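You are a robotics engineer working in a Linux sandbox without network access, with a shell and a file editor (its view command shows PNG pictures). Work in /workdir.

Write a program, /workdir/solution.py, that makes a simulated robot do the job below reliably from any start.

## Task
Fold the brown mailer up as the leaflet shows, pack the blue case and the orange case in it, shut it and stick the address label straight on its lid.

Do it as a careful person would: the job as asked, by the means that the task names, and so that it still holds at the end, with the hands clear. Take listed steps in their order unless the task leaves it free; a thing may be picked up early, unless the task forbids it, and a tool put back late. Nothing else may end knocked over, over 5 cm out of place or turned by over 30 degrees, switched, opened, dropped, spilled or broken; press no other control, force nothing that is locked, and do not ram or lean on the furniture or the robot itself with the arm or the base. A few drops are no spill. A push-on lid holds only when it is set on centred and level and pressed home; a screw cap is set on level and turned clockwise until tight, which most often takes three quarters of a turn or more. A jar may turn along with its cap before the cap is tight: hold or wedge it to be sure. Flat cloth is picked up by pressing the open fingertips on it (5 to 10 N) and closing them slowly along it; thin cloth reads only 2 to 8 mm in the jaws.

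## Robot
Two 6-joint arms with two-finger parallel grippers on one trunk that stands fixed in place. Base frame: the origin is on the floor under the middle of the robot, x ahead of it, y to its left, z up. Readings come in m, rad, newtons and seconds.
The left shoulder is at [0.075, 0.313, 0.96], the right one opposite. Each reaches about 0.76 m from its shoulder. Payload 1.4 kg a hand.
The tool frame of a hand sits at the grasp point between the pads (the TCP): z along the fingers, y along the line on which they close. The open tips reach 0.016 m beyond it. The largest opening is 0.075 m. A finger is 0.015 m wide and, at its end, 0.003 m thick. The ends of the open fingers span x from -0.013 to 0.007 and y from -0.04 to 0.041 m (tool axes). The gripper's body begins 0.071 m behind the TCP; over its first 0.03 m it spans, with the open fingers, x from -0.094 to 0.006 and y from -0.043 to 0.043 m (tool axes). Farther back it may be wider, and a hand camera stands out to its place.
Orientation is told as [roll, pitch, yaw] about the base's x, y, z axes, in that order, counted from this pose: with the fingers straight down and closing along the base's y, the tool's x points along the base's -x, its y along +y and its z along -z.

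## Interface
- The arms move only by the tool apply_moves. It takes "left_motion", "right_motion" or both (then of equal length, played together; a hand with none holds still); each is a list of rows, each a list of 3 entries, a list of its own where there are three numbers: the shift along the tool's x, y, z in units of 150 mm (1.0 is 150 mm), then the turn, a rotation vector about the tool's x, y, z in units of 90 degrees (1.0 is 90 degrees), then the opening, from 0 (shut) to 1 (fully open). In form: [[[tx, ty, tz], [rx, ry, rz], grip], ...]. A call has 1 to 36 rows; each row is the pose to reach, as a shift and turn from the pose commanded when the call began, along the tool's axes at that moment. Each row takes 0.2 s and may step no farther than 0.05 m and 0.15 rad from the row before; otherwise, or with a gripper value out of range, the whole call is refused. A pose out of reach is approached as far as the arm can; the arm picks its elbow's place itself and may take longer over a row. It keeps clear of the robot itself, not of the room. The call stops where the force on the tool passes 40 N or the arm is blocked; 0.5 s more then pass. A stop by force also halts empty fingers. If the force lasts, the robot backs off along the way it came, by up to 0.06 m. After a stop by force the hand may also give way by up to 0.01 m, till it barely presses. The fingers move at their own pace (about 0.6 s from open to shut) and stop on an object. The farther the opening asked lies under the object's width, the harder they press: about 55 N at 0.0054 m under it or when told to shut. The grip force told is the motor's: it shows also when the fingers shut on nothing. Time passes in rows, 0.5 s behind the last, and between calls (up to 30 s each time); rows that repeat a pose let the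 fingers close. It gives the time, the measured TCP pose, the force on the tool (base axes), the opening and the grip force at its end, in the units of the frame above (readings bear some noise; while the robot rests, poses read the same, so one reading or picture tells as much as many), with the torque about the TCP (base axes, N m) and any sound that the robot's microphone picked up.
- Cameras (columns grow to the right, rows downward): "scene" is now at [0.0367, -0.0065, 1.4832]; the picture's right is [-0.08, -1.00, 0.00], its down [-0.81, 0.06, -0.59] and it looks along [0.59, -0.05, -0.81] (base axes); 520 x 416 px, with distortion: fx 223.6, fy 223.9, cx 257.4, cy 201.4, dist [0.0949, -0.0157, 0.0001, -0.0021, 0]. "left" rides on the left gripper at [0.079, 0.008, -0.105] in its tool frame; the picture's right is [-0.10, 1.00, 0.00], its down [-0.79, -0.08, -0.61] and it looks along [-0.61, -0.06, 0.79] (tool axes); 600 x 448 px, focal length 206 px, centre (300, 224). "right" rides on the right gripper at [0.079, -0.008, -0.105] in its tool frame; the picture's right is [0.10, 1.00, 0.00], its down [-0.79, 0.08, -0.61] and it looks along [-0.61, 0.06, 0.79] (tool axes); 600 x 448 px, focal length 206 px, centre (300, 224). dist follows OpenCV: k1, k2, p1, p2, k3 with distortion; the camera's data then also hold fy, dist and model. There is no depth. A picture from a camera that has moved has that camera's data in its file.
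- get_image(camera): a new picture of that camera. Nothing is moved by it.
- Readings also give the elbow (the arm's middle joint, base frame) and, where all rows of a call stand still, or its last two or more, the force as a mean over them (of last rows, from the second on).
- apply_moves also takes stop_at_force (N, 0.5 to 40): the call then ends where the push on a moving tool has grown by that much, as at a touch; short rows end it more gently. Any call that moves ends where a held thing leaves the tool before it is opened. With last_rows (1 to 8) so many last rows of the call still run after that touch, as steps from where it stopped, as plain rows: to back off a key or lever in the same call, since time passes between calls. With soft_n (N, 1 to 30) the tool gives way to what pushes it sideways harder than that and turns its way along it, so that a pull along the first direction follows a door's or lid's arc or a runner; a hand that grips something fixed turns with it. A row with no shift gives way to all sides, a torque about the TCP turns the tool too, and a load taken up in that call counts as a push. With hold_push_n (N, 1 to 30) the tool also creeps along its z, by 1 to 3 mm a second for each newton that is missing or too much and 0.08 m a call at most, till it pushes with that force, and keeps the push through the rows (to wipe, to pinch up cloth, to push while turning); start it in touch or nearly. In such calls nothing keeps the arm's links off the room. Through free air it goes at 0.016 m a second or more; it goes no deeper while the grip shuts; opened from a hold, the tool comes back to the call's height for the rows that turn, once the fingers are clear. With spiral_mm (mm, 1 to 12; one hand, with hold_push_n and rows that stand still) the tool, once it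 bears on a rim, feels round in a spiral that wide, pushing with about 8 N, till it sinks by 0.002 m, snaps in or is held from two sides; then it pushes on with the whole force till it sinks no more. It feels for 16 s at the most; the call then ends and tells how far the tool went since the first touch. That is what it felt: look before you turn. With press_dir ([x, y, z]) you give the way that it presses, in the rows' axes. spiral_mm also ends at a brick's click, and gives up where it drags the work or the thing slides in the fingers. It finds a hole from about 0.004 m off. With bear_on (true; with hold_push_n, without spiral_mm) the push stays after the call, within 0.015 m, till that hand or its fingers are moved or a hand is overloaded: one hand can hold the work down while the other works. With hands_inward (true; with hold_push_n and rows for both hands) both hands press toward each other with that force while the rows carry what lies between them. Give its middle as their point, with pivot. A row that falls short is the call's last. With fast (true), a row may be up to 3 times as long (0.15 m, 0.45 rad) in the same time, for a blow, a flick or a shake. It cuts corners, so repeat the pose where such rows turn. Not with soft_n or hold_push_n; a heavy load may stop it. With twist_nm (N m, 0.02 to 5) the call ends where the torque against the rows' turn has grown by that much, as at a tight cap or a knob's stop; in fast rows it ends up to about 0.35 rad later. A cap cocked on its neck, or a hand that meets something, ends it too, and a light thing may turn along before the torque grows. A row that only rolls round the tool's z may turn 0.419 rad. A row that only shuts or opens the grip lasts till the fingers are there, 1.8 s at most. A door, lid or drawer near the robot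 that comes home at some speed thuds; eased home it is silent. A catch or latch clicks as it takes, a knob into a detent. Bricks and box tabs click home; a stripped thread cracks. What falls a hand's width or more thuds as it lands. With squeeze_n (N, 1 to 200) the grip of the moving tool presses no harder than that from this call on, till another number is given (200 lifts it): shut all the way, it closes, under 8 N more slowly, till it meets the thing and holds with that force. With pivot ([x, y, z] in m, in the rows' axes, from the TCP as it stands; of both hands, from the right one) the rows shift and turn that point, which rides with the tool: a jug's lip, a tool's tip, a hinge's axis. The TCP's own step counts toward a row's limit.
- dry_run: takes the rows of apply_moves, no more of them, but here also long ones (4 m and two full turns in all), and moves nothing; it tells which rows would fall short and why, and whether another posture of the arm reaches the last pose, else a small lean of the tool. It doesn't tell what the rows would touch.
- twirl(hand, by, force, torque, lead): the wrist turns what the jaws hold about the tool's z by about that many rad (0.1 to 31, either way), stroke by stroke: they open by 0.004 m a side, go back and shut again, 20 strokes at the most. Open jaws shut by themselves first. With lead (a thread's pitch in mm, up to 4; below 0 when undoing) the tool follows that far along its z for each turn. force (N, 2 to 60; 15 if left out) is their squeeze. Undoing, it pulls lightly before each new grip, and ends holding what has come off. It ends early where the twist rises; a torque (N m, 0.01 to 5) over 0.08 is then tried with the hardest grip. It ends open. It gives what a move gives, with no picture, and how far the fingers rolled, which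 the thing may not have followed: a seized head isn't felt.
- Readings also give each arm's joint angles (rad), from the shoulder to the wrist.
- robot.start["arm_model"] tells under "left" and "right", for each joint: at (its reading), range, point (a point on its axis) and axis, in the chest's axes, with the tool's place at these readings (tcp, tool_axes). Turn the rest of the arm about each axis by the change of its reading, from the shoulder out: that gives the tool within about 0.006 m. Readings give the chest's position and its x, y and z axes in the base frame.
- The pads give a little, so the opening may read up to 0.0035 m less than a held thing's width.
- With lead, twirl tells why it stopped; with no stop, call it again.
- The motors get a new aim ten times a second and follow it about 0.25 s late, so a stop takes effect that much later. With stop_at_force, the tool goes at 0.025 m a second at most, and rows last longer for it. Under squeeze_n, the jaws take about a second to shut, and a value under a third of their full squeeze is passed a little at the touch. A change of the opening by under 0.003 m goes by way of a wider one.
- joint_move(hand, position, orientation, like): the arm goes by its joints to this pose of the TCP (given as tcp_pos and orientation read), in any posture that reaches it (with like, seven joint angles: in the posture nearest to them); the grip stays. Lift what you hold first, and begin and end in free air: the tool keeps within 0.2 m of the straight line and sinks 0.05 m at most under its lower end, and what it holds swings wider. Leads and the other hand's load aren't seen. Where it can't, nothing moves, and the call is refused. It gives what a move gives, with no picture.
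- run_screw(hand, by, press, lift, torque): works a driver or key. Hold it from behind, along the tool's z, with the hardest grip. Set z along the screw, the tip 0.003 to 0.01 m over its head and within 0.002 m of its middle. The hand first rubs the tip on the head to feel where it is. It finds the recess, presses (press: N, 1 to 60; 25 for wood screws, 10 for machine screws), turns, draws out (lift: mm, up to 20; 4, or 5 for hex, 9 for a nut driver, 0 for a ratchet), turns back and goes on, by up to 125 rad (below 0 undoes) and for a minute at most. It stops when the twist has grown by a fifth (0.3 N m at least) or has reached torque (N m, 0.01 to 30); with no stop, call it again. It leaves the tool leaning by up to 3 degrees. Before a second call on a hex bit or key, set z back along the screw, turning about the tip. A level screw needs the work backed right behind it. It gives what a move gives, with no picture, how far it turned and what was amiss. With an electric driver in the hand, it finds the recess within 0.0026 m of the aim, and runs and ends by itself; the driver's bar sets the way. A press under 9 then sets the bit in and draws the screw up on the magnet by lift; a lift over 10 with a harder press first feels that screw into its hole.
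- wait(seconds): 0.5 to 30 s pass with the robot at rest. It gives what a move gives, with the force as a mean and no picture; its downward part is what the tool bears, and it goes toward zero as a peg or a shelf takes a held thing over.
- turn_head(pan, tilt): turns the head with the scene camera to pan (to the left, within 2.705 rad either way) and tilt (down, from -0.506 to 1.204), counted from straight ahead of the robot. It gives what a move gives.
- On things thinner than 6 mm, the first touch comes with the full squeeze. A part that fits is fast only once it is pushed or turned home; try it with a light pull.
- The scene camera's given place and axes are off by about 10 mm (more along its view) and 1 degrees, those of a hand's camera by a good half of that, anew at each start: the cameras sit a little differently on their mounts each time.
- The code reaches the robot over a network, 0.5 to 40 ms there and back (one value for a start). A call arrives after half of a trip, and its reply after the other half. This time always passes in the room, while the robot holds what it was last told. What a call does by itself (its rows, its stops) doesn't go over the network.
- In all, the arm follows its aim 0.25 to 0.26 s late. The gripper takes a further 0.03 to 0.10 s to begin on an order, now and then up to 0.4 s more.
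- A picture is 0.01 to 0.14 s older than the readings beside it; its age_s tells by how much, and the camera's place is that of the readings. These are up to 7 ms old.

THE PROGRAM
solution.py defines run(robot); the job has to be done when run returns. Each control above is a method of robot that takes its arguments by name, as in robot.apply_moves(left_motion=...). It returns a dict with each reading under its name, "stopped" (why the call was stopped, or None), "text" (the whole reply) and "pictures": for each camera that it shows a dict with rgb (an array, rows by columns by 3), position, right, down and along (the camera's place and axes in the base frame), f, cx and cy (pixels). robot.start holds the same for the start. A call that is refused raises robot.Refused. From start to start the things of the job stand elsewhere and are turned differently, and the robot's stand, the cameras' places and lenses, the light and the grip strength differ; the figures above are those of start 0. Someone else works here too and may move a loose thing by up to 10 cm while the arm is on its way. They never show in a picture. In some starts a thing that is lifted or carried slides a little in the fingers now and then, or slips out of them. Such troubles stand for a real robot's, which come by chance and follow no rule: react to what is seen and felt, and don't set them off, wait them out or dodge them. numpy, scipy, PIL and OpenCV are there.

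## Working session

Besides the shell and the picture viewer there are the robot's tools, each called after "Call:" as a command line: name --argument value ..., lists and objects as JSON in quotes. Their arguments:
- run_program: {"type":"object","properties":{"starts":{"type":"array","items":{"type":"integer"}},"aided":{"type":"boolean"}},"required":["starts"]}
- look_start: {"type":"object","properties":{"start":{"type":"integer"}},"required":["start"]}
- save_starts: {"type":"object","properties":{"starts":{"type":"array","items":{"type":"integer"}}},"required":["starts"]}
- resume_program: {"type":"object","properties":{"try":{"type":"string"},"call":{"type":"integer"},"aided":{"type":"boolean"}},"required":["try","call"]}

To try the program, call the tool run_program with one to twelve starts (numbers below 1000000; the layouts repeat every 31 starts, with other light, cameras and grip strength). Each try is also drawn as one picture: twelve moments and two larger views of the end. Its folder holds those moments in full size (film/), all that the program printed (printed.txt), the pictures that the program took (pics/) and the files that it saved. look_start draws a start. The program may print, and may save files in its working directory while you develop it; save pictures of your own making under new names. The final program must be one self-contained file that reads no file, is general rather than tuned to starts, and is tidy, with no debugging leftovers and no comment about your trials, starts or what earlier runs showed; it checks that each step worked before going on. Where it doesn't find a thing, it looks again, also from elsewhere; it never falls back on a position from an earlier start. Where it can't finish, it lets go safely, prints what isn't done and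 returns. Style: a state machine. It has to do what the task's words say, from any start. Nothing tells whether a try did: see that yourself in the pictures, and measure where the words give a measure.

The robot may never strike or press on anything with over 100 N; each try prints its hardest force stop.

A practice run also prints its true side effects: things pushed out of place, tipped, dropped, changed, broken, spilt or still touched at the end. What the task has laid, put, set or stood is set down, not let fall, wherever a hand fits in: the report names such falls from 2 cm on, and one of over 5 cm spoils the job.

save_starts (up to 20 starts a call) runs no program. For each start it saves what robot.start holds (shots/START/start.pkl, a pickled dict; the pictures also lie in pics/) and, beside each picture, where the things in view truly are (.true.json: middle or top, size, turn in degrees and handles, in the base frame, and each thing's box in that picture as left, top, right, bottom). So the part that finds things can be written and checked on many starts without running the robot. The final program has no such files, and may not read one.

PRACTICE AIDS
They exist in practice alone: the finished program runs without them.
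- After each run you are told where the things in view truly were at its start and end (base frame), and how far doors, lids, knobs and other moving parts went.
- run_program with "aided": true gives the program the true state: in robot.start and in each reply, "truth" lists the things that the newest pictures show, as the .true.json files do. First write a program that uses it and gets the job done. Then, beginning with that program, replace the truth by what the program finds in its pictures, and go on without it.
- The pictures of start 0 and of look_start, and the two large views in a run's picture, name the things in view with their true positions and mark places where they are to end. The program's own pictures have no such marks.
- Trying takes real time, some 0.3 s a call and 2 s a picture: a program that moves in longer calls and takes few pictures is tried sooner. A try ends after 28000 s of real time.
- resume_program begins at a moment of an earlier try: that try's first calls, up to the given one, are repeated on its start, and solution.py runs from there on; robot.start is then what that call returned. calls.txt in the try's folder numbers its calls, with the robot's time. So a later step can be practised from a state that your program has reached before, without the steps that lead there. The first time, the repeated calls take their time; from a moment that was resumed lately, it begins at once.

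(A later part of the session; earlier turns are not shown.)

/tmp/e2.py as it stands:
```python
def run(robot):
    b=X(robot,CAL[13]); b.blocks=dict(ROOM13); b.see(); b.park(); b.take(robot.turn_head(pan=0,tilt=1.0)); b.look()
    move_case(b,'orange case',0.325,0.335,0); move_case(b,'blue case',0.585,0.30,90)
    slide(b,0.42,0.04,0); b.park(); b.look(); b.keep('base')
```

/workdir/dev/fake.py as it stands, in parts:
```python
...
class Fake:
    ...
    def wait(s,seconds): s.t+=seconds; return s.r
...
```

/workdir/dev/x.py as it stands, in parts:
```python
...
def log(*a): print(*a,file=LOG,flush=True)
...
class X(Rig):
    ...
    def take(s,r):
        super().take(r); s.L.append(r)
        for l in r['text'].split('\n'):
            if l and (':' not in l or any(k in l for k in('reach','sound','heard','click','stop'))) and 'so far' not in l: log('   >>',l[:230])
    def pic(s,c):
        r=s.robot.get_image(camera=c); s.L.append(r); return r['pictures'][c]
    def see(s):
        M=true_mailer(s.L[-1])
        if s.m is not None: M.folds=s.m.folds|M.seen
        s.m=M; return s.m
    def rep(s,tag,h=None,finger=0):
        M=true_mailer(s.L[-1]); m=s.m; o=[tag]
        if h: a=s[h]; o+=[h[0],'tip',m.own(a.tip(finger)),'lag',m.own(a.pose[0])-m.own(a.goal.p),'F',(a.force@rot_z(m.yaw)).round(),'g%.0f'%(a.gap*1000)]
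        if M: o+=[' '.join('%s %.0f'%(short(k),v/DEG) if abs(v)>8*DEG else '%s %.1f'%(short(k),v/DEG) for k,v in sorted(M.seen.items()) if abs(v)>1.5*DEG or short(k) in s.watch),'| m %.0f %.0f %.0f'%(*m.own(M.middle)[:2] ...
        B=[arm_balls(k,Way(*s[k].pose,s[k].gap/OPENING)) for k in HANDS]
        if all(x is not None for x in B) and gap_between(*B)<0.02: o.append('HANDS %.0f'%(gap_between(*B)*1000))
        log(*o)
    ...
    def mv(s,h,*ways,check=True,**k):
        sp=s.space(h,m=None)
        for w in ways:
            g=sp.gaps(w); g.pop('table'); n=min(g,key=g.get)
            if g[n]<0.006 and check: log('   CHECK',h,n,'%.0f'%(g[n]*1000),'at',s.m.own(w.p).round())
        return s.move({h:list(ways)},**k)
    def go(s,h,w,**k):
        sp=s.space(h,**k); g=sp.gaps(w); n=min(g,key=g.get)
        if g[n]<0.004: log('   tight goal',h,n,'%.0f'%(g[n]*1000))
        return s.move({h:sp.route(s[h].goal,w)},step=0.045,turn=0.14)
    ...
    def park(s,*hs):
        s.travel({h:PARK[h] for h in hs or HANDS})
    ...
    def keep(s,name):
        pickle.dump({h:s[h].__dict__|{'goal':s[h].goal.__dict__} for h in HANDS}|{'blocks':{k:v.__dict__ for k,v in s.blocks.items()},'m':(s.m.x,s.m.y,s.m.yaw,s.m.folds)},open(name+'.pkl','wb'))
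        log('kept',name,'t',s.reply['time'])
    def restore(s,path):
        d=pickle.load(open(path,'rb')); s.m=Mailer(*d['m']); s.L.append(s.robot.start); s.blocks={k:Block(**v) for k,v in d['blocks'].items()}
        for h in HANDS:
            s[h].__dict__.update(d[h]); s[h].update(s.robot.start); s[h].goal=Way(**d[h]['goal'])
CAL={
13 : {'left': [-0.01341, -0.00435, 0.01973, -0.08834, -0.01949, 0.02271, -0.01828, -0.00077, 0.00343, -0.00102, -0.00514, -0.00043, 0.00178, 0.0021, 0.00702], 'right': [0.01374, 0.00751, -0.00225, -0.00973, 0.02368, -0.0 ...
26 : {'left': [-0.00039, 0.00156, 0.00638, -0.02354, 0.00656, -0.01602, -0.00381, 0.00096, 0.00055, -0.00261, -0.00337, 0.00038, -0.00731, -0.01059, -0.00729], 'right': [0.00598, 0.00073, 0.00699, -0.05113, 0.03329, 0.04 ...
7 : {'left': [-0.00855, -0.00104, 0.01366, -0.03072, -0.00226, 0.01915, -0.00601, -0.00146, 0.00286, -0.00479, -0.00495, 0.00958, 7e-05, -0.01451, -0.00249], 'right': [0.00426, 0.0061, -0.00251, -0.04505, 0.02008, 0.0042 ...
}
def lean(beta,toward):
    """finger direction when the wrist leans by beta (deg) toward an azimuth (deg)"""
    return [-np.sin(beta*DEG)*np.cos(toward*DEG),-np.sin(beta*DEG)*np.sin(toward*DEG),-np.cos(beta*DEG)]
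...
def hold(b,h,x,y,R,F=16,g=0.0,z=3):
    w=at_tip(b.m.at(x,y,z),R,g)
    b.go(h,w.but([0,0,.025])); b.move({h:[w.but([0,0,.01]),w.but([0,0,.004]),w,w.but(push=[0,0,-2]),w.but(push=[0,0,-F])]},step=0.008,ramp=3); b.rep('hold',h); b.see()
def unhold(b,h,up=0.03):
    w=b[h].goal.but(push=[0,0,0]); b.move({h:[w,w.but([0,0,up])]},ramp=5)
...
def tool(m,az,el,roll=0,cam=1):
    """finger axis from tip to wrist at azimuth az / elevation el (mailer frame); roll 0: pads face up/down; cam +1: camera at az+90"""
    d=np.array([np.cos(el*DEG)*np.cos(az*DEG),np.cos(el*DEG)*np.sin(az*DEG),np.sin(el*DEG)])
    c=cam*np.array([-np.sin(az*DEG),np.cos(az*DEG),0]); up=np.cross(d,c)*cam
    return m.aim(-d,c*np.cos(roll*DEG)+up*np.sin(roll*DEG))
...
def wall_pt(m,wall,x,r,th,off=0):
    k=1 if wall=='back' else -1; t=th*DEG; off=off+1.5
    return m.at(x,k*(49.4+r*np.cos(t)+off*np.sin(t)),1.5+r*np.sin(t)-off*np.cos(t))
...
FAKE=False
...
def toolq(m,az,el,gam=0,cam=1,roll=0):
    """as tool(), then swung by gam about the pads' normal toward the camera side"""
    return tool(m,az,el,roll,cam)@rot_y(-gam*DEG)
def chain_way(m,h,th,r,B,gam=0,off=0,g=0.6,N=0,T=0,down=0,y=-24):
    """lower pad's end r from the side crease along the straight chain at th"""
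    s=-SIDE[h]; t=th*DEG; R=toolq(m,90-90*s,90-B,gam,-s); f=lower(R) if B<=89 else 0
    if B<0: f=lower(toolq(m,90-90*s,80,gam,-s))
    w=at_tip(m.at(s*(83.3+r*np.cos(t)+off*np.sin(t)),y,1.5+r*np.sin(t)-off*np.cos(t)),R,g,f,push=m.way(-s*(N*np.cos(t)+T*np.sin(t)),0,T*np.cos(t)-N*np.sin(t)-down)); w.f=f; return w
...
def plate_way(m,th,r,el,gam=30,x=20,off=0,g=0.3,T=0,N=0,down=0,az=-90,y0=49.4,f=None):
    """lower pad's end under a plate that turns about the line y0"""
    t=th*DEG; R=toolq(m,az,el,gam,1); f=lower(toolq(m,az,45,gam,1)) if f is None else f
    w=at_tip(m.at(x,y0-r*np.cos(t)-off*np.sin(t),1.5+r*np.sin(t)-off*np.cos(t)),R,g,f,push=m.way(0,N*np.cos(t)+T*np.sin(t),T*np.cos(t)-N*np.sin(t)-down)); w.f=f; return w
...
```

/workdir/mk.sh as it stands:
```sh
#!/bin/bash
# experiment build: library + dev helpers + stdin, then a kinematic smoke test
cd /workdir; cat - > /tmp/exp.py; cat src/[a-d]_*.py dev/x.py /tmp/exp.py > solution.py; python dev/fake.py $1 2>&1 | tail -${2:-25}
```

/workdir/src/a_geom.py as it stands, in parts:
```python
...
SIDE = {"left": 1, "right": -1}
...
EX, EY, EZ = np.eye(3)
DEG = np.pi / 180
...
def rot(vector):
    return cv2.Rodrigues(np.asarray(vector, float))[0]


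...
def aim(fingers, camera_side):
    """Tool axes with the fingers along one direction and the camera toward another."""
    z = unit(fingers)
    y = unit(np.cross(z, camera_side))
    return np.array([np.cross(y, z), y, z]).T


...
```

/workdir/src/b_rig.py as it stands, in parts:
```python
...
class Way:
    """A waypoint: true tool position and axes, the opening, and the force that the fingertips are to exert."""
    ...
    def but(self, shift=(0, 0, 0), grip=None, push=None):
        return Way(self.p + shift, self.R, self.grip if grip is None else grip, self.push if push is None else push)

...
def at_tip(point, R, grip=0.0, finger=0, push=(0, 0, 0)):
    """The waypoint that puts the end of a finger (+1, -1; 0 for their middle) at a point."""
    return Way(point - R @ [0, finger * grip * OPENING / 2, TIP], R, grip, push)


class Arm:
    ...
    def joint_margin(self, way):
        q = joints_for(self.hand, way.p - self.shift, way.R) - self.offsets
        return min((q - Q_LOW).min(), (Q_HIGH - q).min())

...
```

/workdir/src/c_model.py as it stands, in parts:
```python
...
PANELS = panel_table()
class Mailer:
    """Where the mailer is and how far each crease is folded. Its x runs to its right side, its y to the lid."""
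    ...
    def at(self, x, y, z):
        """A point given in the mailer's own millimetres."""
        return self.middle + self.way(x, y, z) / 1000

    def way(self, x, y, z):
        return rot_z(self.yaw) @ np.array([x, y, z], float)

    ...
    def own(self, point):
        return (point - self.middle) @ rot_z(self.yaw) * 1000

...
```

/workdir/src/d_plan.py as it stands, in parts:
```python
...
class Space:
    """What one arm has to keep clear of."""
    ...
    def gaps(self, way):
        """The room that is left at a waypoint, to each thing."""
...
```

Call:
resume_program --try "runs/044_start13" --call 25 --aided true

```text
start 13: the program crashed; ended at 97 s after 15 calls; force stops 0; side effects: pin mailer front is still touched; picture: runs/045_start13/film.png
truly, at the start (base frame, m): brown mailer middle [0.431, -0.007, 0.741], turned -88.0 degrees; blue case middle [0.578, 0.268, 0.748], turned 11.0 degrees; brown mailer inside top [0.435, -0.006, 0.743], turned -88.0 degrees; orange case middle [0.593, 0.175, 0.748], turned 90.0 degrees; address label middle [0.512, -0.339, 0.815], turned -79.0 degrees; brown mailer right front ear middle [0.359, -0.11, 0.741], turned to -0.0 degrees (shut 90.0, open 0.0); brown mailer right outer wall middle [0.434, -0.118, 0.741], turned to -0.0 degrees (shut 90.0, open 0.0); brown mailer front wall middle [0.354, -0.009, 0.741], turned to 0.0 degrees (shut 90.0, open 0.0); brown mailer right wall top middle [0.435, -0.148, 0.741], turned to -0.0 degrees (shut 90.0, open 0.0); brown mailer left front ear middle [0.352, 0.092, 0.741], turned to -0.0 degrees (shut 90.0, open 0.0); brown mailer right inner wall middle [0.436, -0.178, 0.741], turned to -0.0 degrees (shut 90.0, open 0.0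); brown mailer left inner wall middle [0.426, 0.165, 0.741], turned to -0.0 degrees (shut 90.0, open 0.0); brown mailer left wall top middle [0.427, 0.135, 0.741], turned to -0.0 degrees (shut 90.0, open 0.0); brown mailer left outer wall middle [0.428, 0.104, 0.741], turned to -0.0 degrees (shut 90.0, open 0.0); brown mailer right back ear middle [0.51, -0.106, 0.741], turned to 0.0 degrees (shut 90.0, open 0.0); brown mailer back wall middle [0.508, -0.004, 0.741], turned to -0.0 degrees (shut 90.0, open 0.0)
truly, at the end (base frame, m): brown mailer middle [0.449, 0.025, 0.747], turned -85.0 degrees; blue case middle [0.61, 0.298, 0.748], turned 9.0 degrees; brown mailer inside top [0.453, 0.025, 0.748], turned -85.0 degrees; orange case middle [0.327, 0.348, 0.751], turned 1.0 degrees; address label middle [0.512, -0.339, 0.815], turned -79.0 degrees; brown mailer front wall middle [0.373, 0.018, 0.751], turned to 0.2 degrees (shut 90.0, open 0.0); brown mailer left inner wall middle [0.434, 0.196, 0.748], turned to 1.2 degrees (shut 90.0, open 0.0); brown mailer right front ear middle [0.383, -0.083, 0.751], turned to 0.0 degrees (shut 90.0, open 0.0); brown mailer left wall top middle [0.436, 0.166, 0.747], turned to 1.1 degrees (shut 90.0, open 0.0); brown mailer left front ear middle [0.365, 0.119, 0.751], turned to 0.1 degrees (shut 90.0, open 0.0); brown mailer left outer wall middle [0.439, 0.135, 0.747], turned to 0.1 degrees (shut 90.0, open 0.0); brown mailer right outer wall middle [0.459, -0.086, 0.747], turned to 0.0 degrees (shut 90.0, open 0.0); brown mailer right wall top middle [0.462, -0.117, 0.747], turned to 1.1 degrees (shut 90.0, open 0.0); brown mailer left back ear middle [0.515, 0.132, 0.743], turned to 0.1 degrees (shut 90.0, open 0.0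); brown mailer back wall middle [0.526, 0.032, 0.743], turned to 1.2 degrees (shut 90.0, open 0.0); brown mailer right inner wall middle [0.465, -0.147, 0.748], turned to 1.2 degrees (shut 90.0, open 0.0)
truly, parts that move: brown mailer right front ear turns from 90 (shut) to 0 (open) degrees: -0 at the start, -0 to -0 on the way, 0 at the end; brown mailer right outer wall turns from 90 (shut) to 0 (open) degrees: -0 at the start, -0 to 2.9 on the way, 0 at the end; brown mailer front wall turns from 90 (shut) to 0 (open) degrees: 0 at the start, 0 to 0.2 on the way, 0.2 at the end; brown mailer right wall top turns from 90 (shut) to 0 (open) degrees: -0 at the start, -0.1 to 1.1 on the way, 1.1 at the end; brown mailer left front ear turns from 90 (shut) to 0 (open) degrees: -0 at the start, -0 to 0.1 on the way, 0.1 at the end; brown mailer right inner wall turns from 90 (shut) to 0 (open) degrees: -0 at the start, -0 to 1.2 on the way, 1.2 at the end; brown mailer left inner wall turns from 90 (shut) to 0 (open) degrees: -0 at the start, -0 to 1.2 on the way, 1.2 at the end; brown mailer left wall top turns from 90 (shut) to 0 (open) degrees: -0 at the start, -0.1 to 1.4 on the way, 1.1 at the end
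Traceback (most recent call last):
  File "solution.py", line 676, in run
    hold(b,'left',-20,88,tool(m,175,62,0,1)); b.m=m; b.rep('held','right',g); b.keep('front')
    ~~~~^^^^^^^^^^^^^^^^^^^^^^^^^^^^^^^^^^^^
  File "solution.py", line 537, in hold
    b.go(h,w.but([0,0,.025])); b.move({h:[w.but([0,0,.01]),w.but([0,0,.004]),w,w.but(push=[0,0,-2]),w.but(push=[0,0,-F])]},step=0.008,ramp=3); b.rep('hold',h); b.see()
    ~~~~^^^^^^^^^^^^^^^^^^^^^
  File "solution.py", line 499, in go
    return s.move({h:sp.route(s[h].goal,w)},step=0.045,turn=0.14)
                     ~~~~~~~~^^^^^^^^^^^^^
  File "solution.py", line 417, in route
    raise Trouble("a pose is out of the %s arm's reach" % self.hand)
<run_path>.Trouble: a pose is out of the left arm's reach
```

```bash
cd /workdir; ./l
```

```text
hold r tip [ 41.7 -12.8   0.6] lag [ 1.6 -2.7 -2.3] F [ 0.  0. 18.] g0 back 0.0 front 0.1 | m 0 0 0 
released l tip [-208.   -25.9    7.1] lag [-0.7 -1.8 -1. ] F [-0. -1.  1.] g45 back 0.0 front 0.1 | m 0 0 0 
under l tip [-189.8  -25.3    1.1] lag [-7.7 -1.  -3.6] F [-7. -1. -0.] g46 back 0.0 front 0.1 lo 1.7 | m 0 0 0 
free l tip [-187.7  -26.3    1.2] lag [-5.7 -2.1 -3.7] F [-0.  0.  0.] g45 back 0.0 front 0.1 lo 1.7 | m 3 1 0 
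kept under t 86.0
lifted l tip [-177.8  -26.5   55.2] lag [ 0.2 -2.3  0.2] F [-2.  2. -2.] g45 back 0.0 front 0.1 lo 2.3 | m 12 1 1 z26 t8
front in r tip [   4.6 -101.2   11.4] lag [-0.  -0.5 -0.9] F [-1. -0.  2.] g23 back 1.0 front 0.2 | m 0 0 0 z10 t4
down r tip [   5.2 -104.3   11.6] lag [-0.1 -0.5 -0.7] F [ 1. -1.  0.] g23 back 1.2 front 0.2 | m 0 0 0 z6 t3
   tight goal left joints -57
40 96.6 s get_image
```

```bash
cd /workdir; cat >> dev/x.py <<'E'
def leanings(leans=(0,15,28,40),step=30,cams=45):
    return [(B,aim(lean(B,a),[np.cos(c*DEG),np.sin(c*DEG),0])) for B in leans for a in(range(0,360,step) if B else [0]) for c in range(0,360,cams)]
def choose(b,h,cands,states,but=(),cap=0.02,tag=''):
    """cands: (cost, [way per state]); states: (mailer, other way)"""
    sp=[Space(b[h],b.blocks,m,o) for m,o in states]; best=(-9,None,None)
    for cost,ws in sorted(cands,key=lambda c:c[0]):
        if cap-cost<=best[0]: break
        if min(b[h].joint_margin(w) for w in ws)*0.25-cost<best[0]: continue
        g=cap; why='ok'
        for i,(s,w) in enumerate(zip(sp,ws)):
            G={k:v for k,v in s.gaps(w).items() if k not in but}; n=min(G,key=G.get)
            if G[n]<g: g,why=G[n],(i,n)
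            if g-cost<best[0]: break
        else: best=(g-cost,ws,(g,why))
    R=best[1][0].R; d=-R[:,2]
    log('chose',tag,h,'gap %.0f'%(best[2][0]*1000),best[2][1],'lean %.0f az %.0f cam %.0f'%(np.arccos(d[2])/DEG,np.arctan2(d[1],d[0])/DEG,np.arctan2(R[1,0],R[0,0])/DEG)); return best[1]
def now(b,h): return Way(*b[h].pose,b[h].goal.grip)
def hold_at(b,h,x,y,states,panel,F=16):
    p=b.m.at(x,y,3); ws=choose(b,h,[(B*1e-4,[at_tip(p+[0,0,0.001],R)]*len(states)) for B,R in leanings()],states,but=('table',)+panel,tag='hold')
    m=b.m; hold(b,h,x,y,ws[0].R,F); b.m=Mailer(m.x,m.y,m.yaw,b.m.folds)
def pinch_chain(b,h):
    m=b.m; W=lambda *a,**k:chain_way(m,h,*a,**k); f=W(0,0,10).f
    b.go(h,W(0,123,10,off=-25))
    b.mv(h,W(0,122,10,off=-5),W(0,122,10,down=1.5),W(0,115,10,N=2,down=2),W(0,115,10,N=3.5,down=2),step=0.007,ramp=1)
    b.mv(h,W(0,115,10,N=3),W(9,115,10,N=3,T=.5),W(3,115,10,N=2),W(3,124,10),step=0.01); b.rep('released',h,f)
    b.mv(h,W(3,128,42,g=.3),step=0.02); V=lambda *a,**k:W(*a,g=.3,**k)
    b.mv(h,V(0,124,42,down=1.2),V(0,112,42,N=1,down=1.2),V(0,110,45,N=2,down=1),V(2,106,60,N=2),V(3,98,60,N=2),step=0.005,ramp=1); b.rep('under',h,f)
    b.mv(h,V(12,98,62,N=2,T=.5),V(12,96,62,N=2,T=.5),step=0.008); b.rep('up',h,f)
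    tip=b[h].tip(f); R=b[h].goal.R
    b.mv(h,at_tip(tip,R,.3,f,push=m.way(SIDE[h]*1,0,0.5)),at_tip(tip,R,0.04,f,push=[0,0,.5])); b.mv(h,b[h].goal.but(grip=0),rest=1); b.rep('pinched',h,f)
    return W
E
./mk.sh v <<'E'
def run(robot):
    b=X(robot,CAL[13]); b.restore('/workdir/runs/044_start13/base.pkl'); b.watch=('front','back')
    hold(b,'right',40,-10,tool(b.m,-20,62,0,-1)); m=b.m
    W=pinch_chain(b,'left'); unhold(b,'right'); b.rep('free','left'); b.keep('under')
    w=b['left'].goal; b.mv('left',w.but([0,0,.055],push=[0,0,.2]),step=0.015); b.rep('lifted','left')
    V=lambda *a,**k:plate_way(m,*a,x=32,**k); g=V(0,0,45).f
    b.go('right',V(8,178,48)); b.mv('right',V(4,172,48),V(5,132,48),step=0.008); b.pic('scene'); b.rep('front in','right',g)
    b.mv('left',w.but([0,0,.02]),w.but([0,0,.02],grip=.3),w.but([0,0,.02]+m.way(-.03,0,.01),grip=.3),step=0.015); b.pic('scene'); b.rep('down','right',g); m=b.see(); m.folds=dict.fromkeys(PANELS,0.)
    def P(th):
        return None
    hold_at(b,'left',-10,88,[(m,V(5,135,48)),(m,V(80,135,85))],('back','lid')); b.rep('held','right',g); b.keep('front')
    for th,el in((20,52),(40,58),(60,70),(80,85)):
        b.mv('right',V(th,135,el,T=min(th/20,1.7),N=1,off=1.5),step=0.015); b.rep('plate %d'%th,'right',g)
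    b.take(robot.wait(seconds=6)); b.pic('scene'); b.rep('held','right',g);  b.keep('plate')
    for th,el in((60,70),(45,58),(30,52)):
        b.mv('right',V(th,135,el,off=1.5),step=0.015); b.rep('plate %d'%th,'right',g)
    b.pic('scene')
E
```

```text
hold r tip [ 88.1 -60.6 -62. ] lag [ 44.7 -48.4 -63.6] F [-0. -0. -0.] g0  | m 0 0 0 
released l tip [-209.9  -27.6    6.2] lag [-2.7 -3.4 -1.9] F [-0.  0. -0.] g45  | m 0 0 0 
under l tip [-174.4  -25.5   11.2] lag [ 6.4 -1.4  4.4] F [-0.  0. -0.] g22  | m 0 0 0 
up l tip [-170.3  -25.2   27. ] lag [ 6.5 -1.1  5.4] F [-0.  0. -0.] g22  | m 0 0 0 
pinched l tip [-170.4  -24.3   28. ] lag [-0.9  0.9 -0.4] F [-0.  0. -0.] g0  | m 0 0 0 
free l tip [-170.4  -24.3   28. ] lag [-0.9  0.9 -0.4] F [-0.  0. -0.] g0  | m 0 0 0 
kept under t 0.0
lifted l tip [-170.8  -25.3   85.8] lag [-1.2 -0.1  2.5] F [-0.  0. -0.] g0  | m 0 0 0 
front in r tip [ 32.2 -81.5  10.7] lag [ 0.1  0.7 -2.2] F [-0. -0. -0.] g22  | m 0 0 0 
down r tip [ 32.2 -81.5  10.7] lag [ 0.1  0.7 -2.2] F [-0. -0. -0.] g22  | m 0 0 0 
chose hold left gap 20 ok lean 15 az 120 cam -178
hold l tip [-45.1  46.6 -68.3] lag [-32.6 -39.3 -70.8] F [-0.  0. -0.] g0  | m 0 0 0 
held r tip [ 32.2 -81.5  10.7] lag [ 0.1  0.7 -2.2] F [-0. -0. -0.] g22  | m 0 0 0 
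kept front t 0.0
plate 20 r tip [ 28.  -66.7  58.9] lag [-3.6 10.5 12.4] F [-0. -0. -0.] g22  | m 0 0 0 
plate 40 r tip [ 28.8 -39.3 103.5] lag [-2.8 14.5 16.3] F [-0. -0. -0.] g22  | m 0 0 0 
plate 60 r tip [ 32.5  -5.4 123. ] lag [ 0.6 13.2  5.5] F [-0. -0. -0.] g22  | m 0 0 0 
plate 80 r tip [ 34.5  36.9 133. ] lag [ 2.6 11.8 -0.8] F [-0. -0. -0.] g22  | m 0 0 0 
held r tip [ 34.5  36.9 133. ] lag [ 2.6 11.8 -0.8] F [-0. -0. -0.] g22  | m 0 0 0 
kept plate t 0.0
plate 60 r tip [ 31.6 -20.1 119.4] lag [-0.3 -0.8  1.8] F [-0. -0. -0.] g22  | m 0 0 0 
plate 45 r tip [ 31.8 -47.8  97.7] lag [-0.1 -0.8  1.8] F [-0. -0. -0.] g22  | m 0 0 0 
plate 30 r tip [ 33.5 -70.7  63.5] lag [ 1.4 -2.3 -4.2] F [-0. -0. -0.] g22  | m 0 0 0 
fake time 54
```

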